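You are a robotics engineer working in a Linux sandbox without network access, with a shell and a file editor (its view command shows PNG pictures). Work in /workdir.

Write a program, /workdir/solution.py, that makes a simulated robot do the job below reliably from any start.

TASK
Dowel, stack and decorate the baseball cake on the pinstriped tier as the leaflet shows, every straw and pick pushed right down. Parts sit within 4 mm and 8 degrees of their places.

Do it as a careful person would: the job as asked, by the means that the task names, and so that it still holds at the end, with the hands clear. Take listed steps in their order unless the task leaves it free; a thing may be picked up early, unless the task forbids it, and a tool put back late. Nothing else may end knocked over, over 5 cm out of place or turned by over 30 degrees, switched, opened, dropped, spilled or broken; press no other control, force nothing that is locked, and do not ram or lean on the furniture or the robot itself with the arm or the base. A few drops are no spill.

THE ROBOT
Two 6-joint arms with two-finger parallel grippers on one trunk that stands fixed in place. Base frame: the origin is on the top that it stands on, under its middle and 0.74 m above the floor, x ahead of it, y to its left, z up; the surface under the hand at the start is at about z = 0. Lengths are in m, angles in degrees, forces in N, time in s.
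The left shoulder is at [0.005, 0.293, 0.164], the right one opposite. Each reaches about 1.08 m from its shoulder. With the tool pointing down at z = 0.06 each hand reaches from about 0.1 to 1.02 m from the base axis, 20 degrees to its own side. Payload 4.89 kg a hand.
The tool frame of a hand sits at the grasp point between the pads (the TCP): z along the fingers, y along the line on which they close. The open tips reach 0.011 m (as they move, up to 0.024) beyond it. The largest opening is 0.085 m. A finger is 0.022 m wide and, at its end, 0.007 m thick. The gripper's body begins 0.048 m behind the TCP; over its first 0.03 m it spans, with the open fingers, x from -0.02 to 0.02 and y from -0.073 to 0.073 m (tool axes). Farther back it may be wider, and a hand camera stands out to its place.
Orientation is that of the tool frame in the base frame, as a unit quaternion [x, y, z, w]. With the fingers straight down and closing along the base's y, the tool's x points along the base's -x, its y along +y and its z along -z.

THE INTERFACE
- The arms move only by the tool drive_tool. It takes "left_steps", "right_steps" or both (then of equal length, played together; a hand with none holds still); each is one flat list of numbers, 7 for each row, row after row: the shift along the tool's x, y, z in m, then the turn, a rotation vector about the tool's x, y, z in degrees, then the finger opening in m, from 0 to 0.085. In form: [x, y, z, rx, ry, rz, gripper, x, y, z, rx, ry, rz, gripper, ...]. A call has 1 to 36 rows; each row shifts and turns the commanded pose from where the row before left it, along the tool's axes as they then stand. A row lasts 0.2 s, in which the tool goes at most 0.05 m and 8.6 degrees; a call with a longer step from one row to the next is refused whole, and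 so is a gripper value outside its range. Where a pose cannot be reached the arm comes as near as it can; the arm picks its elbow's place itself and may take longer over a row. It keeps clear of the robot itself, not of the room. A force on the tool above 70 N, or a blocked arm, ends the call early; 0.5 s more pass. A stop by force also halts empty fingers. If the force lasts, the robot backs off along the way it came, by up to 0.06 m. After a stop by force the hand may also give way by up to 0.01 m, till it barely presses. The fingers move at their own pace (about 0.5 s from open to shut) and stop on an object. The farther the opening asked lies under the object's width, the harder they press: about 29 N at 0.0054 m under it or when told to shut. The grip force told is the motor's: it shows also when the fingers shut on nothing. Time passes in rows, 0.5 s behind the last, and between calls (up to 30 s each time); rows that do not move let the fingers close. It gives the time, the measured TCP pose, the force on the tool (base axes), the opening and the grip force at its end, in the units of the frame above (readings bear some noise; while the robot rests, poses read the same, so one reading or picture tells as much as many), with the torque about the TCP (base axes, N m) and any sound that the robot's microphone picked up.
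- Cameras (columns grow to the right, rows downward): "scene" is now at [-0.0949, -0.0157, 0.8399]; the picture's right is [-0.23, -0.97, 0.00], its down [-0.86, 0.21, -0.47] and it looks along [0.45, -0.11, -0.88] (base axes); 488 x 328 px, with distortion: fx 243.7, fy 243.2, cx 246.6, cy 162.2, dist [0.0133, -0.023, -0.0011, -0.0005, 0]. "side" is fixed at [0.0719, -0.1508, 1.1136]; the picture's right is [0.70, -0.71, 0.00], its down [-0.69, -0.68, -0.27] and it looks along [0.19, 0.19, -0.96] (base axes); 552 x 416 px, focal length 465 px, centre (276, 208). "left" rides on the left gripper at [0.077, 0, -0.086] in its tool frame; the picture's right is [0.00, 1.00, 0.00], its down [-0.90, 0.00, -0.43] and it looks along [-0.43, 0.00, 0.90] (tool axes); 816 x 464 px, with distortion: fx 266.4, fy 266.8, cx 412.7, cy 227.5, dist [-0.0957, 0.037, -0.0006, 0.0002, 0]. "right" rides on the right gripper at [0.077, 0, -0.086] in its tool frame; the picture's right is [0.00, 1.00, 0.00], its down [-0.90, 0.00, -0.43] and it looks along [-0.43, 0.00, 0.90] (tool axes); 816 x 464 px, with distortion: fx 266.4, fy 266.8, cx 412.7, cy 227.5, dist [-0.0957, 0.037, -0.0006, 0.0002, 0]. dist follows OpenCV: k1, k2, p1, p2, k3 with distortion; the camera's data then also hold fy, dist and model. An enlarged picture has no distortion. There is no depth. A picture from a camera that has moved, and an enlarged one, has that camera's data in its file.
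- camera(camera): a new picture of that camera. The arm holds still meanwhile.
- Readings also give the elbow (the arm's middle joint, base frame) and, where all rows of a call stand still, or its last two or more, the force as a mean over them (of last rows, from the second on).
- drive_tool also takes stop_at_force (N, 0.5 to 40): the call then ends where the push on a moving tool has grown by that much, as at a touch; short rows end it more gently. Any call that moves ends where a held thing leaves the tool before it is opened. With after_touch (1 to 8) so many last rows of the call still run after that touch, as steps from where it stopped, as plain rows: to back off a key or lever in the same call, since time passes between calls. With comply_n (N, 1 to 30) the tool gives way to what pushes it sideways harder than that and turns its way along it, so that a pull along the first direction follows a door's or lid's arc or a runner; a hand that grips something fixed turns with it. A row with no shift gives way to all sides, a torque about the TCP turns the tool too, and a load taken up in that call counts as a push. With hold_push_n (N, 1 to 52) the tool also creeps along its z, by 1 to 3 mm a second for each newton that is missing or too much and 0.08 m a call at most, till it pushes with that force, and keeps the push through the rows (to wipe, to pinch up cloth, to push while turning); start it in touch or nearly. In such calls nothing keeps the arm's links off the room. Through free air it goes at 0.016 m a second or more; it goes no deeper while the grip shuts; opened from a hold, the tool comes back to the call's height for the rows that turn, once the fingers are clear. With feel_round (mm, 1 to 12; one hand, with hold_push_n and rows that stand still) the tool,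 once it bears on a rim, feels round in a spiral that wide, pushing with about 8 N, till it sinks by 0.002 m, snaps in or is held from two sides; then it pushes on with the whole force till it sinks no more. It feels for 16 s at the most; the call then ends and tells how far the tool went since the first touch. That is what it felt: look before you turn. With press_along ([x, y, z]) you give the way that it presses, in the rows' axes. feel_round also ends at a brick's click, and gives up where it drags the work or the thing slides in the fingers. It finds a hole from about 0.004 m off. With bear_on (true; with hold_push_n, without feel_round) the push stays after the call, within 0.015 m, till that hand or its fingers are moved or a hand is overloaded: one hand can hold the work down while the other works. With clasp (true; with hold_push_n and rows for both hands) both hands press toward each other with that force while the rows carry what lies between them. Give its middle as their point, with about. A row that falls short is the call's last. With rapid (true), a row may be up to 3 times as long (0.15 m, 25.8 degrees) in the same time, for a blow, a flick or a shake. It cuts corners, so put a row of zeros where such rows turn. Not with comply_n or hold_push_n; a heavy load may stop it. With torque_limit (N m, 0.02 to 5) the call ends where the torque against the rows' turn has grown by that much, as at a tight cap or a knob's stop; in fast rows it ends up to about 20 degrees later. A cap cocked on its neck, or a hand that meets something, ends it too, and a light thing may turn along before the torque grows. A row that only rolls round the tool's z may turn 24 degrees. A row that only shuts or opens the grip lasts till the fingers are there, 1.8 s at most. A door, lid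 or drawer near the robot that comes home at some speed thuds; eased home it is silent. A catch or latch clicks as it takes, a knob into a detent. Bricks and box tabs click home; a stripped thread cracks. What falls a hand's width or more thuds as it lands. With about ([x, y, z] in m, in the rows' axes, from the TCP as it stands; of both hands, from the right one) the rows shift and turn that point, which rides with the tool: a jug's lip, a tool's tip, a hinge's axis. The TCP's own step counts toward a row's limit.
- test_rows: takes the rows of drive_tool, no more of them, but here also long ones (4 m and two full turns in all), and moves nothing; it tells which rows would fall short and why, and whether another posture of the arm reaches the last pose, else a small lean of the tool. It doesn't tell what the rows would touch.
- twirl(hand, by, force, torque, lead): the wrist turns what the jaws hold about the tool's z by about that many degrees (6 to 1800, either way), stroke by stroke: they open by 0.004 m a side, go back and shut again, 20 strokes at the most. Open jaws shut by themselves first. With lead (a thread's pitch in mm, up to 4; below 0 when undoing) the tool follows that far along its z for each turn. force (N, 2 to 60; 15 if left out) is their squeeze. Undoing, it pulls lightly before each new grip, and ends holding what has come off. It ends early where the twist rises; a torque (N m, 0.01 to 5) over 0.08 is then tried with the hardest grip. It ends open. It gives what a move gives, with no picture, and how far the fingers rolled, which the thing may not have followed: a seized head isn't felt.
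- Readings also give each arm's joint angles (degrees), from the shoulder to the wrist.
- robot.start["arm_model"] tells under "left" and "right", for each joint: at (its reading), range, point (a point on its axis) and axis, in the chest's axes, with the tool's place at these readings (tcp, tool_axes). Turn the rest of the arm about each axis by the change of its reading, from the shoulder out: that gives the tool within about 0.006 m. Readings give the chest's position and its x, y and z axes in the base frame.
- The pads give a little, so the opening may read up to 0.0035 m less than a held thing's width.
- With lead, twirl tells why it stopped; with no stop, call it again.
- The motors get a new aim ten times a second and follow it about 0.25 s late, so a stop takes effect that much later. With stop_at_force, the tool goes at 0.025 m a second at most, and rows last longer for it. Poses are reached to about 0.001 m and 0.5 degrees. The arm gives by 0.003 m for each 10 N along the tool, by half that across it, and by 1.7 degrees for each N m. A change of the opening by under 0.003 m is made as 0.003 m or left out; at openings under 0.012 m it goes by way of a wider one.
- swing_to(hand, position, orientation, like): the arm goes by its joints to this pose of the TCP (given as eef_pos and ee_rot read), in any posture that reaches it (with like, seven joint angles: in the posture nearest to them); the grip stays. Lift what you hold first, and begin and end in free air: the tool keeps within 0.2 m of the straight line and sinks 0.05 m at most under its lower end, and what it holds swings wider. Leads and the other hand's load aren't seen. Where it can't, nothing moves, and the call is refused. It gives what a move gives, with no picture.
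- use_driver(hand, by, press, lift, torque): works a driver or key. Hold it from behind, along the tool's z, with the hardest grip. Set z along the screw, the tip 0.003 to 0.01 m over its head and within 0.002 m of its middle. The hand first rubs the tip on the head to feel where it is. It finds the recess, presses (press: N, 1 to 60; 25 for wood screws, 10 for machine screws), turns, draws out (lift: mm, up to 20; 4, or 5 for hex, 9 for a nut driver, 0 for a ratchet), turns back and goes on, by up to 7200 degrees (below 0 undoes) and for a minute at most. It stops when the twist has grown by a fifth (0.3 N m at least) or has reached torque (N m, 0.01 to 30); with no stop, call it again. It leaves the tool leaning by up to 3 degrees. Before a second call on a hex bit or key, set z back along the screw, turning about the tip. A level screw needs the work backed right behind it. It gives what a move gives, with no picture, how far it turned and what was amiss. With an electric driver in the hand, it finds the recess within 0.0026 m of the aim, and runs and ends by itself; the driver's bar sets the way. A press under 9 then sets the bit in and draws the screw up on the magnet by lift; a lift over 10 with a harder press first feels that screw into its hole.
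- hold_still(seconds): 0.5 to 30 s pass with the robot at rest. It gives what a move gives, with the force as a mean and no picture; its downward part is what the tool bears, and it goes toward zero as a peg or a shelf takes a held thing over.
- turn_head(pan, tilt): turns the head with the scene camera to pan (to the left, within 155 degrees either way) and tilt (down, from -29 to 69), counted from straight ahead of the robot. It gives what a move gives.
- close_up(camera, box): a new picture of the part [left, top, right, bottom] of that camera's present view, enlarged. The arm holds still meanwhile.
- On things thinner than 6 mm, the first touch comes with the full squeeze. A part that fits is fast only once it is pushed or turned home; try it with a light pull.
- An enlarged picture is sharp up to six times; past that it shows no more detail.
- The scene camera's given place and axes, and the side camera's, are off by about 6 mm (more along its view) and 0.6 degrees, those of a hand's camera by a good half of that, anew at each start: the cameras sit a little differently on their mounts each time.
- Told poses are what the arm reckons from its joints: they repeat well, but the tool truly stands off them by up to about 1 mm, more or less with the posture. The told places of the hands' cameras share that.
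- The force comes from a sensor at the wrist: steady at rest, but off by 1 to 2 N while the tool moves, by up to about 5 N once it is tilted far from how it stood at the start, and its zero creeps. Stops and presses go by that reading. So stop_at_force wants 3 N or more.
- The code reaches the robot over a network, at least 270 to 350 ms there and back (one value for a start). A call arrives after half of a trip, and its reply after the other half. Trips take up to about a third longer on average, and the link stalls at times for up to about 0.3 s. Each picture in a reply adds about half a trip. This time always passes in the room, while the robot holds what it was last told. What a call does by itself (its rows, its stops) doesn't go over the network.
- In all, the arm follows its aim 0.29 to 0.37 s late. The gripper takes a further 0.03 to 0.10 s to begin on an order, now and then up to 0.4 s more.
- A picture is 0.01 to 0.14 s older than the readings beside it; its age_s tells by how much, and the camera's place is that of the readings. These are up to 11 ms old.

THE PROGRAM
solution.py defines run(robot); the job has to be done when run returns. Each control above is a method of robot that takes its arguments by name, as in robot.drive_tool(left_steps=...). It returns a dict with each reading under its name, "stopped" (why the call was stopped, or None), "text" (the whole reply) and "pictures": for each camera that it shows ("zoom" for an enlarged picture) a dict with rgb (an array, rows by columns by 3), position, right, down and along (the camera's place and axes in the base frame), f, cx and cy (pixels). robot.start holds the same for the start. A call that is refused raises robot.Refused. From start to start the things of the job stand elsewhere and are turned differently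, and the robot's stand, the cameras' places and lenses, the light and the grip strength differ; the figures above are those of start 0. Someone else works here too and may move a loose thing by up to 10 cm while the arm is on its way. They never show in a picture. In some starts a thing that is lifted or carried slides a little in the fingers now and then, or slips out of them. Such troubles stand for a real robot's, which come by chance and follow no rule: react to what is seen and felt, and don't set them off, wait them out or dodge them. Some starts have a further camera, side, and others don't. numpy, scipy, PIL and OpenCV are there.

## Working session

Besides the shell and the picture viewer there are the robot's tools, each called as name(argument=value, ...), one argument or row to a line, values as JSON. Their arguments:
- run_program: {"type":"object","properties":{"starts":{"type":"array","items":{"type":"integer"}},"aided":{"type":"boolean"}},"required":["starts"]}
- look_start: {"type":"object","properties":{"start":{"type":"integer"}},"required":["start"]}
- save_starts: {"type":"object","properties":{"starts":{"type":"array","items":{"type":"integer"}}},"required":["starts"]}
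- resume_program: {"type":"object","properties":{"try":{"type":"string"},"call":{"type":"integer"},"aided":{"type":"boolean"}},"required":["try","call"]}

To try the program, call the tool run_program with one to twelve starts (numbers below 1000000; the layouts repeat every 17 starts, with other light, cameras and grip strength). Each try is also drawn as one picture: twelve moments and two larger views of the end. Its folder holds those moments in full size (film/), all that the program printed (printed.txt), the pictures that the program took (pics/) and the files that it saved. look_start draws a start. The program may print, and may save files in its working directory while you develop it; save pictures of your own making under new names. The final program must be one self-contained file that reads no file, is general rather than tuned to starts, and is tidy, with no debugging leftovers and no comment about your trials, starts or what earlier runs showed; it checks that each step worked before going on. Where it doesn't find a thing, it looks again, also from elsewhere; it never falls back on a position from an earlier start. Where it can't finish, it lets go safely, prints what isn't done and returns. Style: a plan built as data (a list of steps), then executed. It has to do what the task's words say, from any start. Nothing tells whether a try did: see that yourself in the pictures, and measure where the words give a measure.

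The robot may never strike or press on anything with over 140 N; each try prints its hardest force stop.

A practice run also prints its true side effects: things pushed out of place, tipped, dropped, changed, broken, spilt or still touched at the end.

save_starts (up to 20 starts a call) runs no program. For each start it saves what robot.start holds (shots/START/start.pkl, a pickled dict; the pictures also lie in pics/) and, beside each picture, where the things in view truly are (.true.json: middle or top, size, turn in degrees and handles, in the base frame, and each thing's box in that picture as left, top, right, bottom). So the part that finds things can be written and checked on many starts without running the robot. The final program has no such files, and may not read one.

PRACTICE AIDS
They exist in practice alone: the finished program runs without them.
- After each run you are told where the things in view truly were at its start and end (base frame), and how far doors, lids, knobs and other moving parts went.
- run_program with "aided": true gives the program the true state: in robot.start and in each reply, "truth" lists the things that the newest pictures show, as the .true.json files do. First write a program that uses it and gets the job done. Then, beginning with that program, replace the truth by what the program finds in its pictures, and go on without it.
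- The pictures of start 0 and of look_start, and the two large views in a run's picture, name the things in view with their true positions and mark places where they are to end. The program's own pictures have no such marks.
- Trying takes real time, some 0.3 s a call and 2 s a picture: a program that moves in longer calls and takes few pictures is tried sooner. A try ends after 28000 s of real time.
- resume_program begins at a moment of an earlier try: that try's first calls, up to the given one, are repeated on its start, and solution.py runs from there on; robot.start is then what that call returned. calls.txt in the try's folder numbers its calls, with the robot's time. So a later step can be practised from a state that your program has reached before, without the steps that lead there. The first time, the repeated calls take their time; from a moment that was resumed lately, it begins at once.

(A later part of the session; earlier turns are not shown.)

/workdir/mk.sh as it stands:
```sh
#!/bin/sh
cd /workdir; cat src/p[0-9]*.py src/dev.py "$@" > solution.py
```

View /workdir/v/a.png

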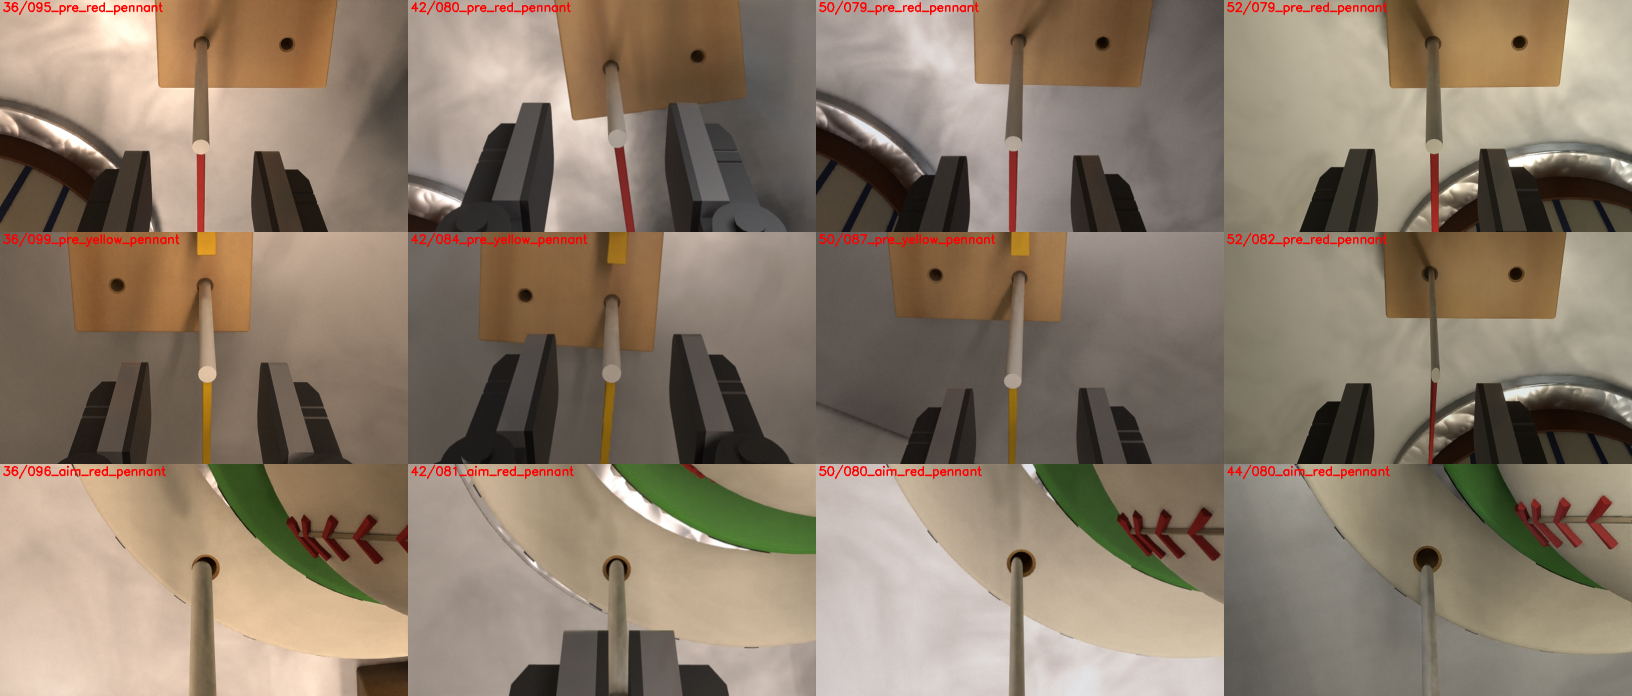

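```bash
cd /workdir && ./mk.sh && wc -l src/*.py solution.py && cat src/p7_sticks.py
```

```text
    26 src/dev.py
   318 src/p1_arm.py
   103 src/p2_kit.py
   366 src/p3_motion.py
   137 src/p4_view.py
   438 src/p5_find.py
   225 src/p6_survey.py
   259 src/p7_sticks.py
   315 src/p8_grass.py
   147 src/p9_ball.py
    77 src/p9m_room.py
   104 src/p9z_plan.py
    16 src/truths.py
  2515 solution.py
  5046 total


# ---------------------------------------------------------------- straws, rod and picks

STICK_OPENING, HOVER = 0.03, 0.014
FLAG_PLAY = np.array([0, 4, -4, 8, -8])       # how far a flag may stand askew between the pads
SCAN = (0, -0.004, 0.004, -0.008, 0.008)
DITHER = [np.zeros(3)] * 2 + ring(0.0014, (0, 180, 90, 270)) + ring(0.0028, range(0, 360, 60))


@dataclass
class Seat:
    """Where a kind of stick belongs: a hole of a tier, and the stick's turn against the tier."""
    kind: str
    tier: str
    hole: np.ndarray
    turn: float = 0.0

    def mouth(self, rig):
        return rig.the(self.tier).point(self.hole, TOPS[self.tier])

    def yaw(self, rig):
        return rig.the(self.tier).yaw + self.turn

    def occupant(self, rig):
        return next((stick for stick in rig.all(self.kind, placed=True)
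                     if apart(stick.foot, self.mouth(rig)) < 0.008), None)

    def fill(self, rig, stick):
        stick.foot = self.mouth(rig) - STICKS[self.kind].sink * UP
        stick.on, stick.yaw = rig.the(self.tier), self.yaw(rig)


def stick_job(rig, seat, stick):
    kind, mouth = STICKS[stick.kind], seat.mouth(rig)
    pick = Visit(stick.foot + kind.grip * UP, max(RACK_TOP - kind.racked + 0.015, 0.045), STICK_OPENING,
                 [stick.top - 0.003 * UP], [stick])
    depth = min(kind.sink, kind.grip - finger_reach(0) - 0.002)
    place = Visit(mouth + (kind.grip - depth) * UP, depth + HOVER, kind.width + 0.012,
                  [mouth + 0.003 * UP], [stick], rig.the(seat.tier))
    if not kind.flat:
        return Job(pick, place)
    turns = seat.yaw(rig) - stick.yaw + np.arange(0, 360, kind.flat)
    if stick.kind == 'star':
        return Job(pick, place, stick.yaw + np.array([0, 180]), turns)
    return Job(pick, place, stick.yaw + 180 + FLAG_PLAY, turns, yaw_costs=abs(FLAG_PLAY) / 2)


def spare_sticks(rig, kind):
    """Those still in their rack, first the ones that are most in the right arm's way."""
    return sorted(rig.all(kind, placed=False), key=lambda stick: rig.right.arm.distance(stick.foot))


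def rehearse_stick(rig, seat):
    if seat.occupant(rig):
        return 0.0
    for stick in spare_sticks(rig, seat.kind):
        cost = least_cost(rig, stick_job(rig, seat, stick))
        if np.isfinite(cost):
            seat.fill(rig, stick)
            return cost
    return np.inf


def plan_stick(rig, seat):
    trouble = Trouble(f'no {seat.kind} is left')
    for stick in spare_sticks(rig, seat.kind):
        try:
            return stick, choose_stance(rig, stick_job(rig, seat, stick))
        except Trouble as error:
            trouble = error
    raise trouble


def take_stick(stance, stick):
    """Draws the stick out of its rack."""
    hand, kind = stance.hand, STICKS[stick.kind]
    hand.opening = STICK_OPENING
    hand.travel(stance.picking[-1])
    view = close_up(hand, [stick.top, stick.top - 0.03 * UP], 0.035)
    seen, score = fit_stick(view, stick)
    keepv(view, 'pre_' + stick.kind, stick=stick.foot, yaw=stick.yaw, kind=stick.kind)  # dev
    note('pre', stick.kind, round(score, 2), round(likeness([view], seen), 2), ((seen.foot - stick.foot)[:2] * 1000).round(1))  # dev
    if score < 0.2 or likeness([view], seen) < 0.3:
        raise Trouble(f'the {stick.kind} is not where it was')
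    spot, above = seen.foot + kind.grip * UP, hand.position[2]
    hand.go(at_height(spot, above - 0.008), stance.pick_axes)
    touched = hand.feel(spot, stance.pick_axes, step=0.005, force=5)
    for tighter in (0, 0.0004, 0.0008):
        if not touched and (tighter == 0 or hand.squeeze < 3.5):
            hand.grip(kind.pinch - tighter)
            note('grip', touched, hand.width, hand.squeeze)  # dev
    if touched or not hand.gripping or abs(hand.width - kind.width) > 0.004:
        hand.release(STICK_OPENING)
        hand.go(at_height(hand.position, above))
        raise Trouble(f'the fingers have missed the {stick.kind}')
    hand.take(stick)
    hand.rise(stance.job.pick.rise, step=0.015)


def move_tip(hand, axes, place, **options):
    """Takes the held stick's end to a place, or till it touches something."""
    return hand.feel(place - axes @ hand.hold, axes, **options)


def back_out(hand, mouth):
    """Lifts the held stick's end off the top that it has met; if that came early, it hangs lower."""
    if hand.held_foot[2] > mouth[2] + 0.001:
        note('hangs lower', hand.held_foot[2] - mouth[2], hand.force)  # dev
        hand.note_foot(at_height(hand.held_foot, mouth[2] - 0.001))
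    hand.rise(mouth[2] + 0.005 - hand.held_foot[2], step=0.004)


def hover(hand, axes, mouth, offset):
    """Takes the held stick's end to a place just above the hole; a touch counts if it comes twice."""
    for _ in range(3):
        if not all(move_tip(hand, axes, mouth + offset, step=step) for step in (0.002, 0.001)):
            return
        back_out(hand, mouth)


def look_at_tip(hand, mouth):
    view = close_up(hand, [hand.held_foot + 0.025 * UP, mouth], 0.018)
    keepv(view, 'aim_' + hand.held.kind, tip=hand.held_foot, hole=mouth, kind=hand.held.kind)  # dev
    return view


def find_hole(hand, mouth):
    return fit_hole(look_at_tip(hand, mouth), mouth, hand.held_foot, STICKS[hand.held.kind].stem)


def find_tip(hand, axes, mouth):
    """Notes where the held stick's end is, by holding its edge in front of the dark hole."""
    stem, ray = STICKS[hand.held.kind].stem, mouth - hand.position - axes @ CAMERA
    away = unit(at_height(ray, 0))
    for offset in SCAN:
        hover(hand, axes, mouth, offset * away + min(stem * -ray[2] / (ray @ away), HOVER) * UP)
        seen = fit_tip(look_at_tip(hand, mouth), at_height(mouth, hand.held_foot[2]), stem, hand.position)
        if seen is not None:
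            hand.note_foot(seen)
            return


def enter_hole(hand, axes, mouth):
    """Feels whether the held stick's end goes into a hole here."""
    hover(hand, axes, mouth, 0.0025 * UP)
    for force in (3, 5):
        move_tip(hand, axes, mouth - 0.008 * UP, step=0.0007, force=force)
        note('entry', force, ((hand.held_foot - mouth) * 1000).round(1))  # dev
        if hand.held_foot[2] < mouth[2] - 0.0052:
            return True
    return False


def push_home(hand, axes, mouth, sink):
    """Pushes the held stick down till it bottoms, or as far as the fingers can follow; gives the depth."""
    level, limit = mouth - axes @ hand.hold, STICKS[hand.held.kind].grip - finger_reach(0) - 0.002
    hand.feel(level - (limit if limit < sink else sink - 0.009) * UP, axes, step=0.003, force=4)
    for force in (4, 5.5):
        if limit > sink or level[2] - hand.position[2] < limit - 0.002:
            hand.feel(level - min(sink + 0.008, limit) * UP, axes, force=force)
        note('home', round((level[2] - hand.position[2]) * 1000, 1), bool(hand.rig.state['stopped']))  # dev
        if level[2] - hand.position[2] > min(sink, limit) - 0.007:
            break
    return level[2] - hand.position[2]


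def sink_stick(hand, axes, mouth, sink):
    """Works the held stick into a hole that is `sink` deep; a straw is later pressed the rest of the way."""
    enough = min(sink - 0.007, 0.025 if 'straw' in hand.held.kind else sink)
    for offset in DITHER:
        find_tip(hand, axes, mouth)
        if enter_hole(hand, axes, mouth + offset):
            depth = push_home(hand, axes, mouth + offset, sink)
            if depth > enough:
                return
            if depth < 0.015:
                hand.note_foot(at_height(hand.held_foot, mouth[2] - 0.002))
        back_out(hand, mouth)
    raise Trouble(f'the {hand.held.kind} does not go into its hole')


def return_stick(stance):
    """Stands the held stick in its rack again."""
    hand, stick, place = stance.hand, stance.hand.held, stance.job.place
    if apart(hand.position, place.spot) < 0.01:
        hand.go(at_height(hand.position, place.spot[2] + place.rise), step=0.008)
    hand.travel(stance.picking[-1])
    slot = at_height(stick.foot, RACK_TOP)
    seen = find_hole(hand, slot)
    sink_stick(hand, stance.pick_axes, slot if seen is None else seen, RACK_TOP - stick.foot[2])
    hand.release(STICK_OPENING)
    hand.rise(stance.job.pick.rise)


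def insert_stick(stance, mouth):
    """Sets the held stick into a hole and lets go; gives where the hole was seen."""
    hand, kind = stance.hand, STICKS[stance.hand.held.kind]
    hand.travel(stance.placing[-1])
    mouth = find_hole(hand, mouth)
    if mouth is None:
        raise Trouble('the hole is not where it was')
    sink_stick(hand, stance.place_axes, mouth, kind.sink)
    hand.release(kind.width + 0.012)
    return mouth


def press_straw(hand, straw):
    """Presses a straw flush with the shut finger tips."""
    above = hand.position
    hand.grip(0.004)
    flush = straw.top + finger_reach(0) * UP
    hand.feel(flush + 0.024 * UP, step=0.004)
    hand.feel(flush + 0.0005 * UP, force=5)
    hand.go(above)


def check_stick(hand, stick):
    """Makes sure by a close picture that the stick stands in its hole, and a straw flush."""
    for _ in range(3):
        view = close_up(hand, [stick.top, stick.top - 0.02 * UP], 0.03)
        keepv(view, 'after_' + stick.kind, stick=stick.foot, yaw=stick.yaw, kind=stick.kind)  # dev
        if 'straw' in stick.kind:
            pride = straw_pride(view, stick)
            note('pride', pride)  # dev
            if pride is None:
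                break
            if pride < 0.0025:
                return
            press_straw(hand, stick)
        else:
            seen, score = fit_stick(view, stick)
            note('stands', round(score, 2), round(likeness([view], seen), 2), ((seen.foot - stick.foot)[:2] * 1000).round(1))  # dev
            if score > 0.18 and likeness([view], seen) > 0.2:
                return
            break
    raise Trouble(f'the {stick.kind} is not seen to be home')


def set_stick(rig, seat):
    stick = seat.occupant(rig)
    if stick:
        hand = go_and_look(rig.hands, stick.top, 0.15, tilts=(20, 30, 10), ignore=rig.things)
        check_stick(hand, stick)
        return
    stick, stance = plan_stick(rig, seat)
    hand = stance.hand
    try:
        take_stick(stance, stick)
        mouth = insert_stick(stance, seat.mouth(rig))
    except Trouble:
        if hand.held and hand.gripping:
            return_stick(stance)
        raise
    seat.fill(rig, stick)
    stick.foot = at_height(mouth, stick.foot[2])
    hand.rise(0.04)
    check_stick(hand, stick)
    note('true', brief(sorted(tr(rig, stick.kind.split()[-1]), key=lambda t: apart(t['centre'], mouth))[:1]), mouth)  # dev
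```

```bash
cd /workdir && cat src/p2_kit.py src/p3_motion.py
```

```text
# ---------------------------------------------------------------- the kit

BASE_TOP, GRASS_TOP, BALL_TOP, RACK_TOP = 0.107, 0.062, 0.078, 0.04
TOPS = {'base': BASE_TOP, 'grass': GRASS_TOP, 'ball': BALL_TOP, 'rack': RACK_TOP}
BALL_RADIUS, BALL_MIDDLE, GRASS_RADIUS = 0.046, 0.032, 0.058
RACK_SIZE = (0.189, 0.094)
ROD_HOLE, WIDE_HOLE, NARROW_HOLE, CHAMFER = 0.0068, 0.0063, 0.0033, 0.001


def ring(radius, angles):
    return [radius * toward(angle) for angle in angles]


# Holes in a tier's own frame, whose x points to the front of the cake.
STRAW_HOLES = ring(0.0431, (135, -135, 45, -45))
CANDLE_HOLES = ring(0.086, (0, 32, -32, 64, -64))
PENNANT_HOLES = ring(0.086, (-128, 128))
GRASS_HOLES = ring(0.031, (180, 60, -60))
SLOTS = [np.array([along, across, 0.0]) for across in (0.023, -0.023)
         for along in (-0.069, -0.023, 0.023, 0.069)]


@dataclass
class Stick:
    """A kind of upright part; heights count from its lower end."""
    length: float
    width: float        # between the pads
    pinch: float        # the opening that holds it without crushing it
    stem: float         # radius of the lower end
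    racked: float       # height of the lower end in the rack
    sink: float         # how deep it goes into its hole
    grip: float         # height of the TCP on it
    coloured: list      # points that show its colour
    flat: int = 0       # 0: round; else the angle after which it looks the same again
    lean: float = 0.0   # how far its own weight tips its top over, in the play of a hole


def upright(low, high):
    return [(0, 0, z) for z in np.linspace(low, high, 6)]


FLAG_CLOTH = [(x, 0, 0.122 + z * (0.055 - x)) for x in (0.01, 0.02, 0.03, 0.04) for z in (0.0, 0.15)]
PENNANT = Stick(0.135, 0.006, 0.0048, 0.003, 0.004, 0.022, 0.133, FLAG_CLOTH, 360, lean=0.005)
STICKS = {
    'long straw': Stick(0.0945, 0.012, 0.007, 0.006, 0.02, 0.095, 0.0985, upright(0.05, 0.092)),
    'short straw': Stick(0.058, 0.012, 0.007, 0.006, 0.02, 0.058, 0.062, upright(0.036, 0.056)),
    'rod': Stick(0.187, 0.012, 0.007, 0.006, 0.005, 0.095, 0.18, upright(0.11, 0.183)),
    'candle': Stick(0.086, 0.013, 0.008, 0.003, 0.02, 0.022, 0.082, upright(0.05, 0.08)),
    'red pennant': PENNANT,
    'yellow pennant': PENNANT,
    'star': Stick(0.082, 0.008, 0.004, 0.003, 0.02, 0.022, 0.076,
                  [(x, 0, 0.062) for x in (-0.012, -0.006, 0, 0.006, 0.012)], 180),
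}
RACKS = (['long straw'] * 4 + ['short straw'] * 3 + ['rod'],
         ['candle'] * 5 + ['red pennant', 'yellow pennant', 'star'])

# Rounded upright cylinders (x, y, radius, foot, top, rounding) that cover each thing.
FLAG = [(0.012, 0, 0.008, 0.11, 0.137, 0), (0.028, 0, 0.008, 0.118, 0.137, 0),
        (0.046, 0, 0.009, 0.125, 0.137, 0)]
SHAPES = {
    'base': [(0, 0, 0.101, 0, BASE_TOP, 0), (0, 0, 0.123, 0, 0.01, 0)],
    'grass': [(0, 0, GRASS_RADIUS, 0, GRASS_TOP, 0), (0, 0, 0.067, 0, 0.008, 0)],
    'ball': [(0, 0, 0.047, -0.015, 0.079, 0.047)],
    'rack': [(slot[0], slot[1], 0.032, 0, RACK_TOP, 0) for slot in SLOTS],
    **{kind: [(0, 0, stick.width / 2, 0, stick.length, 0)] for kind, stick in STICKS.items()},
}
SHAPES['red pennant'] += FLAG
SHAPES['yellow pennant'] += FLAG
SHAPES['star'] += [(side * 0.013, 0, 0.008, 0.043, 0.072, 0) for side in (1, -1)]


@dataclass(eq=False)
class Thing:
    kind: str
    foot: np.ndarray
    yaw: float = 0.0
    on: 'Thing' = None          # the rack or tier that carries it

    @property
    def placed(self):
        return self.on is not None and self.on.kind != 'rack'

    def point(self, local, z=0.0):
        return self.foot + turn('z', self.yaw) @ np.asarray(local, float) + z * UP

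    @property
    def top(self):
        return self.point((0, 0, TOPS[self.kind] if self.kind in TOPS else STICKS[self.kind].length))

    def posts(self):
        return [post(self.point((x, y, 0)), radius, self.foot[2] + top, self.foot[2] + foot, rounding)
                for x, y, radius, foot, top, rounding in SHAPES[self.kind]]

    def as_load(self, position, axes):
        """Balls that cover the thing, in the frame of a tool that holds it at this pose."""
        balls = []
        for x, y, radius, foot, top, _ in self.posts():
            half = min(radius, (top - foot) / 2)
            for z in np.linspace(foot + half, top - half, int((top - foot) / max(radius, 0.012)) + 1):
                balls.append((*(axes.T @ (np.array([x, y, z]) - position)), radius))
        return np.array(balls)


# ---------------------------------------------------------------- moving

def eased(effort):
    """Where the rows end along a path, given the rows that it needs up to each of its points."""
    count = int(np.ceil(effort[-1])) + 2
    rise = np.arange(1, count + 1)
    speed = np.minimum(np.minimum(rise, rise[::-1]), 3)
    return np.interp(np.cumsum(speed) / speed.sum() * effort[-1], effort,
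                     np.linspace(0, 1, len(effort)))


def rotation_between(a, b):
    """The turn from axes a to axes b, as a rotation vector in a's axes (degrees)."""
    return Rotation.from_matrix(np.swapaxes(a, -1, -2) @ b).as_rotvec(degrees=True)


class Hand:
    """One arm with its gripper and camera."""

    def __init__(self, rig, name):
        self.rig, self.name, self.arm = rig, name, Arm(name)
        self.opening = float(np.clip(self.width, 0, 0.085))
        self.held = self.load = self.hold = None
        self.mount = np.zeros(6)
        self.grey = None

    def _read(self, key):
        return np.array(self.rig.state[f'{self.name}_{key}'], float)

    position = property(lambda self: self._read('eef_pos'))
    axes = property(lambda self: Rotation.from_quat(self._read('ee_rot')).as_matrix())
    joints = property(lambda self: np.delete(self._read('joint angles'), 2))
    force = property(lambda self: self._read('wrist_force'))
    width = property(lambda self: float(self._read('grip_width')))
    squeeze = property(lambda self: float(self._read('grasp_force')))
    gripping = property(lambda self: self.squeeze > 2 and self.width > 0.003)
    partner = property(lambda self: next(h for h in self.rig.hands if h is not self))
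    held_foot = property(lambda self: self.position + self.axes @ self.hold)

    def take(self, thing):
        """Notes that the thing now rides with this hand."""
        self.held, self.load = thing, thing.as_load(self.position, self.axes)
        self.note_foot(thing.foot)

    def note_foot(self, foot):
        self.hold = self.axes.T @ (foot - self.position)

    def release(self, opening):
        self.held = self.load = None
        self.grip(opening)

    def obstacle(self, joints=None):
        """The arm as balls, for the other arm to avoid."""
        centres, radii, _ = self.arm.body(self.joints if joints is None else joints,
                                          self.opening, self.load)
        return centres.reshape(-1, 3), np.tile(radii, len(centres))

    def space(self, ignore=(), partner=True):
        posts = [p for thing in self.rig.things if thing not in (*ignore, self.held) for p in thing.posts()]
        return Space(self.arm, self.rig.room, posts + [self.partner.arm.column()],
                     self.partner.obstacle() if partner else None)

    def between(self, position, axes, shares):
        """Rows (position, axes, opening) at these shares of the straight way to a pose."""
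        origin, first = self.position, self.axes
        twist = rotation_between(first, axes)
        return [(origin + share * (position - origin),
                 first @ Rotation.from_rotvec(share * twist, degrees=True).as_matrix(), self.opening)
                for share in shares]

    def along(self, path, pace=1.0):
        """Rows that follow a list of postures."""
        rows = []
        for a, b in zip(path, path[1:]):
            dense = np.linspace(a, b, 120)
            positions, axes = self.arm.poses(dense)
            steps = np.maximum.reduce([
                np.linalg.norm(np.diff(positions, axis=0), axis=1) / 0.045,
                np.linalg.norm(rotation_between(axes[:-1], axes[1:]), axis=1) / 8,
                np.full(119, abs(b - a).max() / 119 / 9 + 1e-9)])
            shares = eased(np.r_[0, np.cumsum(steps)] / pace)
            rows += [(*pose, self.opening) for pose in zip(*self.arm.poses(a + np.outer(shares, b - a)))]
        return rows

    def follow(self, rows, settle=2, **options):
        """Drives through the rows; gives why it stopped early, or None."""
        return self.rig.drive({self: rows + rows[-1:] * settle}, **options)

    def line(self, position, axes=None, step=0.03, **options):
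        axes = self.axes if axes is None else axes
        effort = max(np.linalg.norm(position - self.position) / step,
                     np.linalg.norm(rotation_between(self.axes, axes)) / 6, 1e-6)
        return self.follow(self.between(position, axes, eased(np.array([0, effort]))), **options)

    def check(self, stopped):
        """Raises if the held thing is gone, or if more than its sliding has stopped the move."""
        if self.held and not self.gripping:
            raise Trouble(f'the {self.held.kind} has slipped out')
        if stopped and 'left the tool' not in stopped:
            raise Trouble(stopped)

    def go(self, position, axes=None, step=0.03, **options):
        """Goes along a straight line through free air."""
        for _ in range(4):
            stopped = self.line(position, axes, step, **options)
            self.check(stopped)
            if not stopped:
                return

    def rise(self, height, step=0.03):
        self.go(self.position + height * UP, step=step)

    def feel(self, position, axes=None, step=0.001, force=3):
        """Goes toward a place till it is there or touches something; tells whether it touched."""
        for _ in range(4):
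            stopped = self.line(position, axes, step, stop_at_force=force)
            if not stopped or 'left the tool' not in stopped:
                break
            self.check(stopped)
        return bool(stopped)

    def way_to(self, joints, ignore=(), partner=True):
        return self.space(ignore, partner).route(self.joints, joints, self.opening, self.load)

    def travel(self, joints, ignore=(), pace=1.0, shoo=True):
        """Goes to a posture by a free way; with `shoo` the other arm makes way if it has to."""
        for _ in range(4):
            path, slack = self.way_to(joints, ignore)
            if shoo and slack < -0.003:
                alone, better = self.way_to(joints, ignore, partner=False)
                if better > slack + 0.002:
                    self.partner.make_way(densely(alone)[::-3])
                    path, slack = self.way_to(joints, ignore)
            if path is None:
                raise Trouble(f'no free way for the {self.name} arm')
            self.check(self.follow(self.along(path, pace)))
            if np.linalg.norm(self.arm.poses(joints)[0][0] - self.position) < 0.004:
                return
        raise Trouble(f'the {self.name} arm falls short of its goal')

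    def grip(self, opening):
        self.opening = float(opening)
        return self.follow([(self.position, self.axes, self.opening)], settle=1)

    def rest_postures(self):
        grid = itertools.product(range(-60, 101, 16), (-50, -35, -20, -5, 10), (30, 55, 80, 105, 125))
        joints = np.array([(q1, q2, q3, q2 + q3, 90, np.clip(self.joints[5], -90, 90))
                           for q1, q2, q3 in grid], float)
        positions = self.arm.poses(joints)[0]
        reach = np.linalg.norm((positions * self.arm.mirror - Arm.SHOULDER)[:, :2], axis=1)
        ahead = Arm.UPPER * np.sin(np.radians(joints[:, 1])) + Arm.FORE * np.sin(np.radians(joints[:, 3]))
        return joints[(positions[:, 2] > 0.38) & (reach > 0.2) & (ahead > 0.04)]

    def make_way(self, postures):
        """Moves clear of these postures of the other arm, if it is in their way."""
        self.keep_clear(*self.partner.obstacle(postures))

    def keep_clear(self, *needed):
        """Goes to a rest posture away from these balls (centres, radii), if the arm is near them."""
        def room_left(joints):
            centres, radii, _ = self.arm.body(joints, self.opening)
            return np.array([gap_between(c, radii, *needed).min() for c in centres])

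        now = room_left(self.joints)[0]
        if now > 0.06:
            return
        space, rests = self.space(), self.rest_postures()
        floor = np.minimum(space.gaps(self.joints, self.opening)[0], 0.015) - 0.001
        rests = rests[(space.gaps(rests, self.opening) >= floor).all(1)]
        rests = rests[space.shoulder_gap(self.joints[0], rests[:, 0]) >= min(floor[HOUSING], 0.005)]
        room = room_left(rests)
        merit = np.minimum(room, 0.06) * 10 + np.minimum(room, 0.15) - abs(rests - self.joints).max(1) * 5e-4
        for index in [i for i in np.argsort(-merit) if room[i] > now + 0.005][:8]:
            path, _ = self.way_to(rests[index])
            if path is not None:
                self.check(self.follow(self.along(path)))
                return


class Rig:
    """The robot, its newest readings, and what it knows of the bench."""

    def __init__(self, robot):
        self.robot, self.state = robot, dict(robot.start)
        self.room, self.things = Room(), []
        self.wide_views, self.mistaken, self.barred_ways = [], [], []
        self.lenses = robot.start['pictures']
        self.left, self.right = self.hands = Hand(self, 'left'), Hand(self, 'right')

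    def call(self, control, **arguments):
        try:
            reply = getattr(self.robot, control)(**arguments)
        except self.robot.Refused as refusal:
            raise Trouble(f'{control} refused: {refusal}') from refusal
        self.state.update(reply)
        return reply

    def drive(self, moves, **options):
        """Plays rows of poses for one hand or both; gives why it stopped early, or None."""
        count, steps = max(map(len, moves.values())), {}
        for hand, rows in moves.items():
            position, axes, steps[hand] = hand.position, hand.axes, []
            for goal, goal_axes, opening in rows + rows[-1:] * (count - len(rows)):
                steps[hand].append([*(axes.T @ (goal - position)),
                                    *rotation_between(axes, goal_axes), opening])
                position, axes = goal, goal_axes
        for first in range(0, count, 36):
            chunk = {f'{hand.name}_steps': np.round(rows[first:first + 36], 6).ravel().tolist()
                     for hand, rows in steps.items()}
            stopped = self.call('drive_tool', **chunk, **options)['stopped']
            if stopped:
                return stopped
        return None

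    def all(self, kind, placed=None):
        return [t for t in self.things if t.kind == kind and placed in (None, t.placed)]

    def riders(self, thing):
        """Everything that the thing carries."""
        return [r for t in self.things if t.on is thing for r in (t, *self.riders(t))]

    def shift(self, thing, seen):
        """Notes that the thing, with all that it carries, stands as seen."""
        old, twist = thing.foot, seen.yaw - thing.yaw
        for moved in (thing, *self.riders(thing)):
            moved.foot = seen.foot + turn('z', twist) @ (moved.foot - old)
            moved.yaw += twist

    def the(self, kind):
        found = self.all(kind)
        if not found:
            raise Trouble(f'the {kind} has not been found')
        return found[0]


# ---------------------------------------------------------------- choosing how to stand

ROUND_YAWS = np.arange(0.0, 360.0, 10.0)
TILTS = (0, -8, 8, -16, 16, -24, 24, -32, 32)


@dataclass
class Visit:
    """An upright stroke of the tool, with what the camera has to see from its top."""
    spot: np.ndarray            # TCP at the lower end
    rise: float
    opening: float
    sights: list                # points that must be in view from the top
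    ignore: list = field(default_factory=list)
    onto: Thing = None          # the finger tips may come right down to this thing
    aside: float = 0.0          # the TCP stands this far from the spot toward the camera's side
    back: float = 0.0           # and this far back along the fingers
    unseen: list = ()           # further things that do not count as hiding the sights

    def tcp(self, axes):
        return self.spot + self.aside * unit(axes[..., 0] * [1, 1, 0]) - self.back * axes[..., 2]

    def postures(self, arm, axes):
        """Joint angles by orientation and level."""
        levels = self.tcp(axes)[:, None] + np.outer(np.linspace(0, self.rise, 3), UP)
        return arm.solve(levels.reshape(-1, 3), np.repeat(axes, 3, axis=0)).reshape(len(axes), 3, 6)

    def costs(self, hand, axes, partner=True):
        """For each orientation: 0 with room to spare, rising as it gets tight; inf if blocked."""
        joints = self.postures(hand.arm, axes)
        space = hand.space(self.ignore, partner)
        shoulder = space.shoulder_gap(hand.joints[0], joints[:, 0, 0])
        if self.onto:
            space = hand.space([*self.ignore, self.onto], partner)
            space.posts += [(x, y, r, foot, top - 0.016, 0) for x, y, r, foot, top, _ in self.onto.posts()]
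        gap = space.gaps(joints.reshape(-1, 6), self.opening).reshape(len(axes), 3, -1).min(1)
        gap[:, HOUSING] = np.minimum(gap[:, HOUSING], shoulder)
        cost = ((np.maximum(0.015 - gap, 0) / 0.005) ** 2).sum(1)
        cost += np.maximum(30 - joints[:, :, 2].min(1), 0) / 10
        cost += np.maximum(abs(joints[:, :, 5]).max(1) - 155, 0) / 10
        cost[(gap < LEAST_GAP + 0.0005).any(1)] = np.inf
        space = hand.space([*self.ignore, *self.unseen], partner)
        for index in np.flatnonzero(np.isfinite(cost)):
            camera = self.tcp(axes[index]) + self.rise * UP + axes[index] @ CAMERA
            if not in_sight(space, joints[index, -1], camera, self.sights):
                cost[index] += 8
        return np.where(np.isfinite(cost), cost, np.inf)


def in_sight(space, joints, camera, targets):
    """Whether neither a thing nor an arm stands between the camera and the targets."""
    if not len(targets):
        return True
    rays = np.concatenate([np.linspace(camera, target, 24)[2:-2] for target in targets])
    centres, radii, groups = space.arm.body(joints, 0.0)
    arms = [(centres[0, groups <= UPPER_ARM], radii[groups <= UPPER_ARM])]
    arms += [space.other] if space.other is not None else []
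    return (gap_to_posts(rays, space.posts).min() > 0.004
            and all(gap_between(rays, 0.0, *balls).min() > 0.005 for balls in arms))


@dataclass
class Job:
    """Taking a thing and setting it down, with the ways to hold the tool that suit it."""
    pick: Visit
    place: Visit
    yaws: tuple = tuple(ROUND_YAWS)     # of the tool when it takes the thing
    turns: list = None                  # from there to setting it down; None for any
    tilts: tuple = TILTS
    tilt_axis: str = 'y'
    yaw_costs: tuple = 0.0

    def axes(self, yaws, tilt):
        return np.array([fingers_down(yaw) for yaw in yaws]) @ turn(self.tilt_axis, tilt)


@dataclass
class Stance:
    """How one hand does a job."""
    job: Job
    hand: Hand
    cost: float
    pick_axes: np.ndarray
    place_axes: np.ndarray

    picking = property(lambda self: self.job.pick.postures(self.hand.arm, self.pick_axes[None])[0])
    placing = property(lambda self: self.job.place.postures(self.hand.arm, self.place_axes[None])[0])


def best_stance(hand, job, partner):
    """The hand's cheapest stance for the job, or None."""
    best = None
    for tilt in job.tilts:
        if best and best.cost <= abs(tilt) / 12:
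            break
        pick_axes = job.axes(job.yaws, tilt)
        pick_cost = job.pick.costs(hand, pick_axes, partner) + job.yaw_costs
        if not np.isfinite(pick_cost).any():
            continue
        place_axes = job.axes(ROUND_YAWS if job.turns is None else np.add.outer(job.turns, job.yaws).ravel(), tilt)
        cost = pick_cost[:, None] + job.place.costs(hand, place_axes, partner) + abs(tilt) / 12
        if job.turns is not None:
            cost[np.tile(np.eye(len(job.yaws)) == 0, len(job.turns))] = np.inf
        rolls = [np.nan_to_num(visit.postures(hand.arm, axes)[:, 0, 5])
                 for visit, axes in ((job.pick, pick_axes), (job.place, place_axes))]
        cost += (abs(rolls[0] - hand.joints[5])[:, None] + abs(rolls[0][:, None] - rolls[1])) / 400
        i, j = np.unravel_index(np.argmin(cost), cost.shape)
        if np.isfinite(cost[i, j]) and (best is None or cost[i, j] < best.cost):
            best = Stance(job, hand, cost[i, j], pick_axes[i], place_axes[j])
    return best


def least_cost(rig, job):
    stances = filter(None, (best_stance(hand, job, partner=False) for hand in rig.hands))
    return min((stance.cost for stance in stances), default=np.inf)


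def choose_stance(rig, job):
    """Chooses the hand and its stance, and has the other arm make way for it."""
    stances = filter(None, (best_stance(hand, job, partner=False) for hand in rig.hands))
    for stance in sorted(stances, key=lambda s: s.cost + 3 * s.hand.arm.distance(job.pick.spot)):
        hand, picking, placing = stance.hand, stance.picking, stance.placing
        hand.partner.make_way(np.concatenate([picking, placing, np.linspace(picking[-1], placing[-1], 8),
                                              np.linspace(hand.joints, picking[-1], 6)]))
        stance = best_stance(hand, job, partner=True)
        if stance and hand.way_to(stance.picking[-1], partner=False)[0] is not None:
            note('stance', hand.name, round(stance.cost, 1), round(np.degrees(np.arccos(min(1, -stance.pick_axes[2, 2])))))  # dev
            return stance
    raise OutOfReach('no arm can get there')
```

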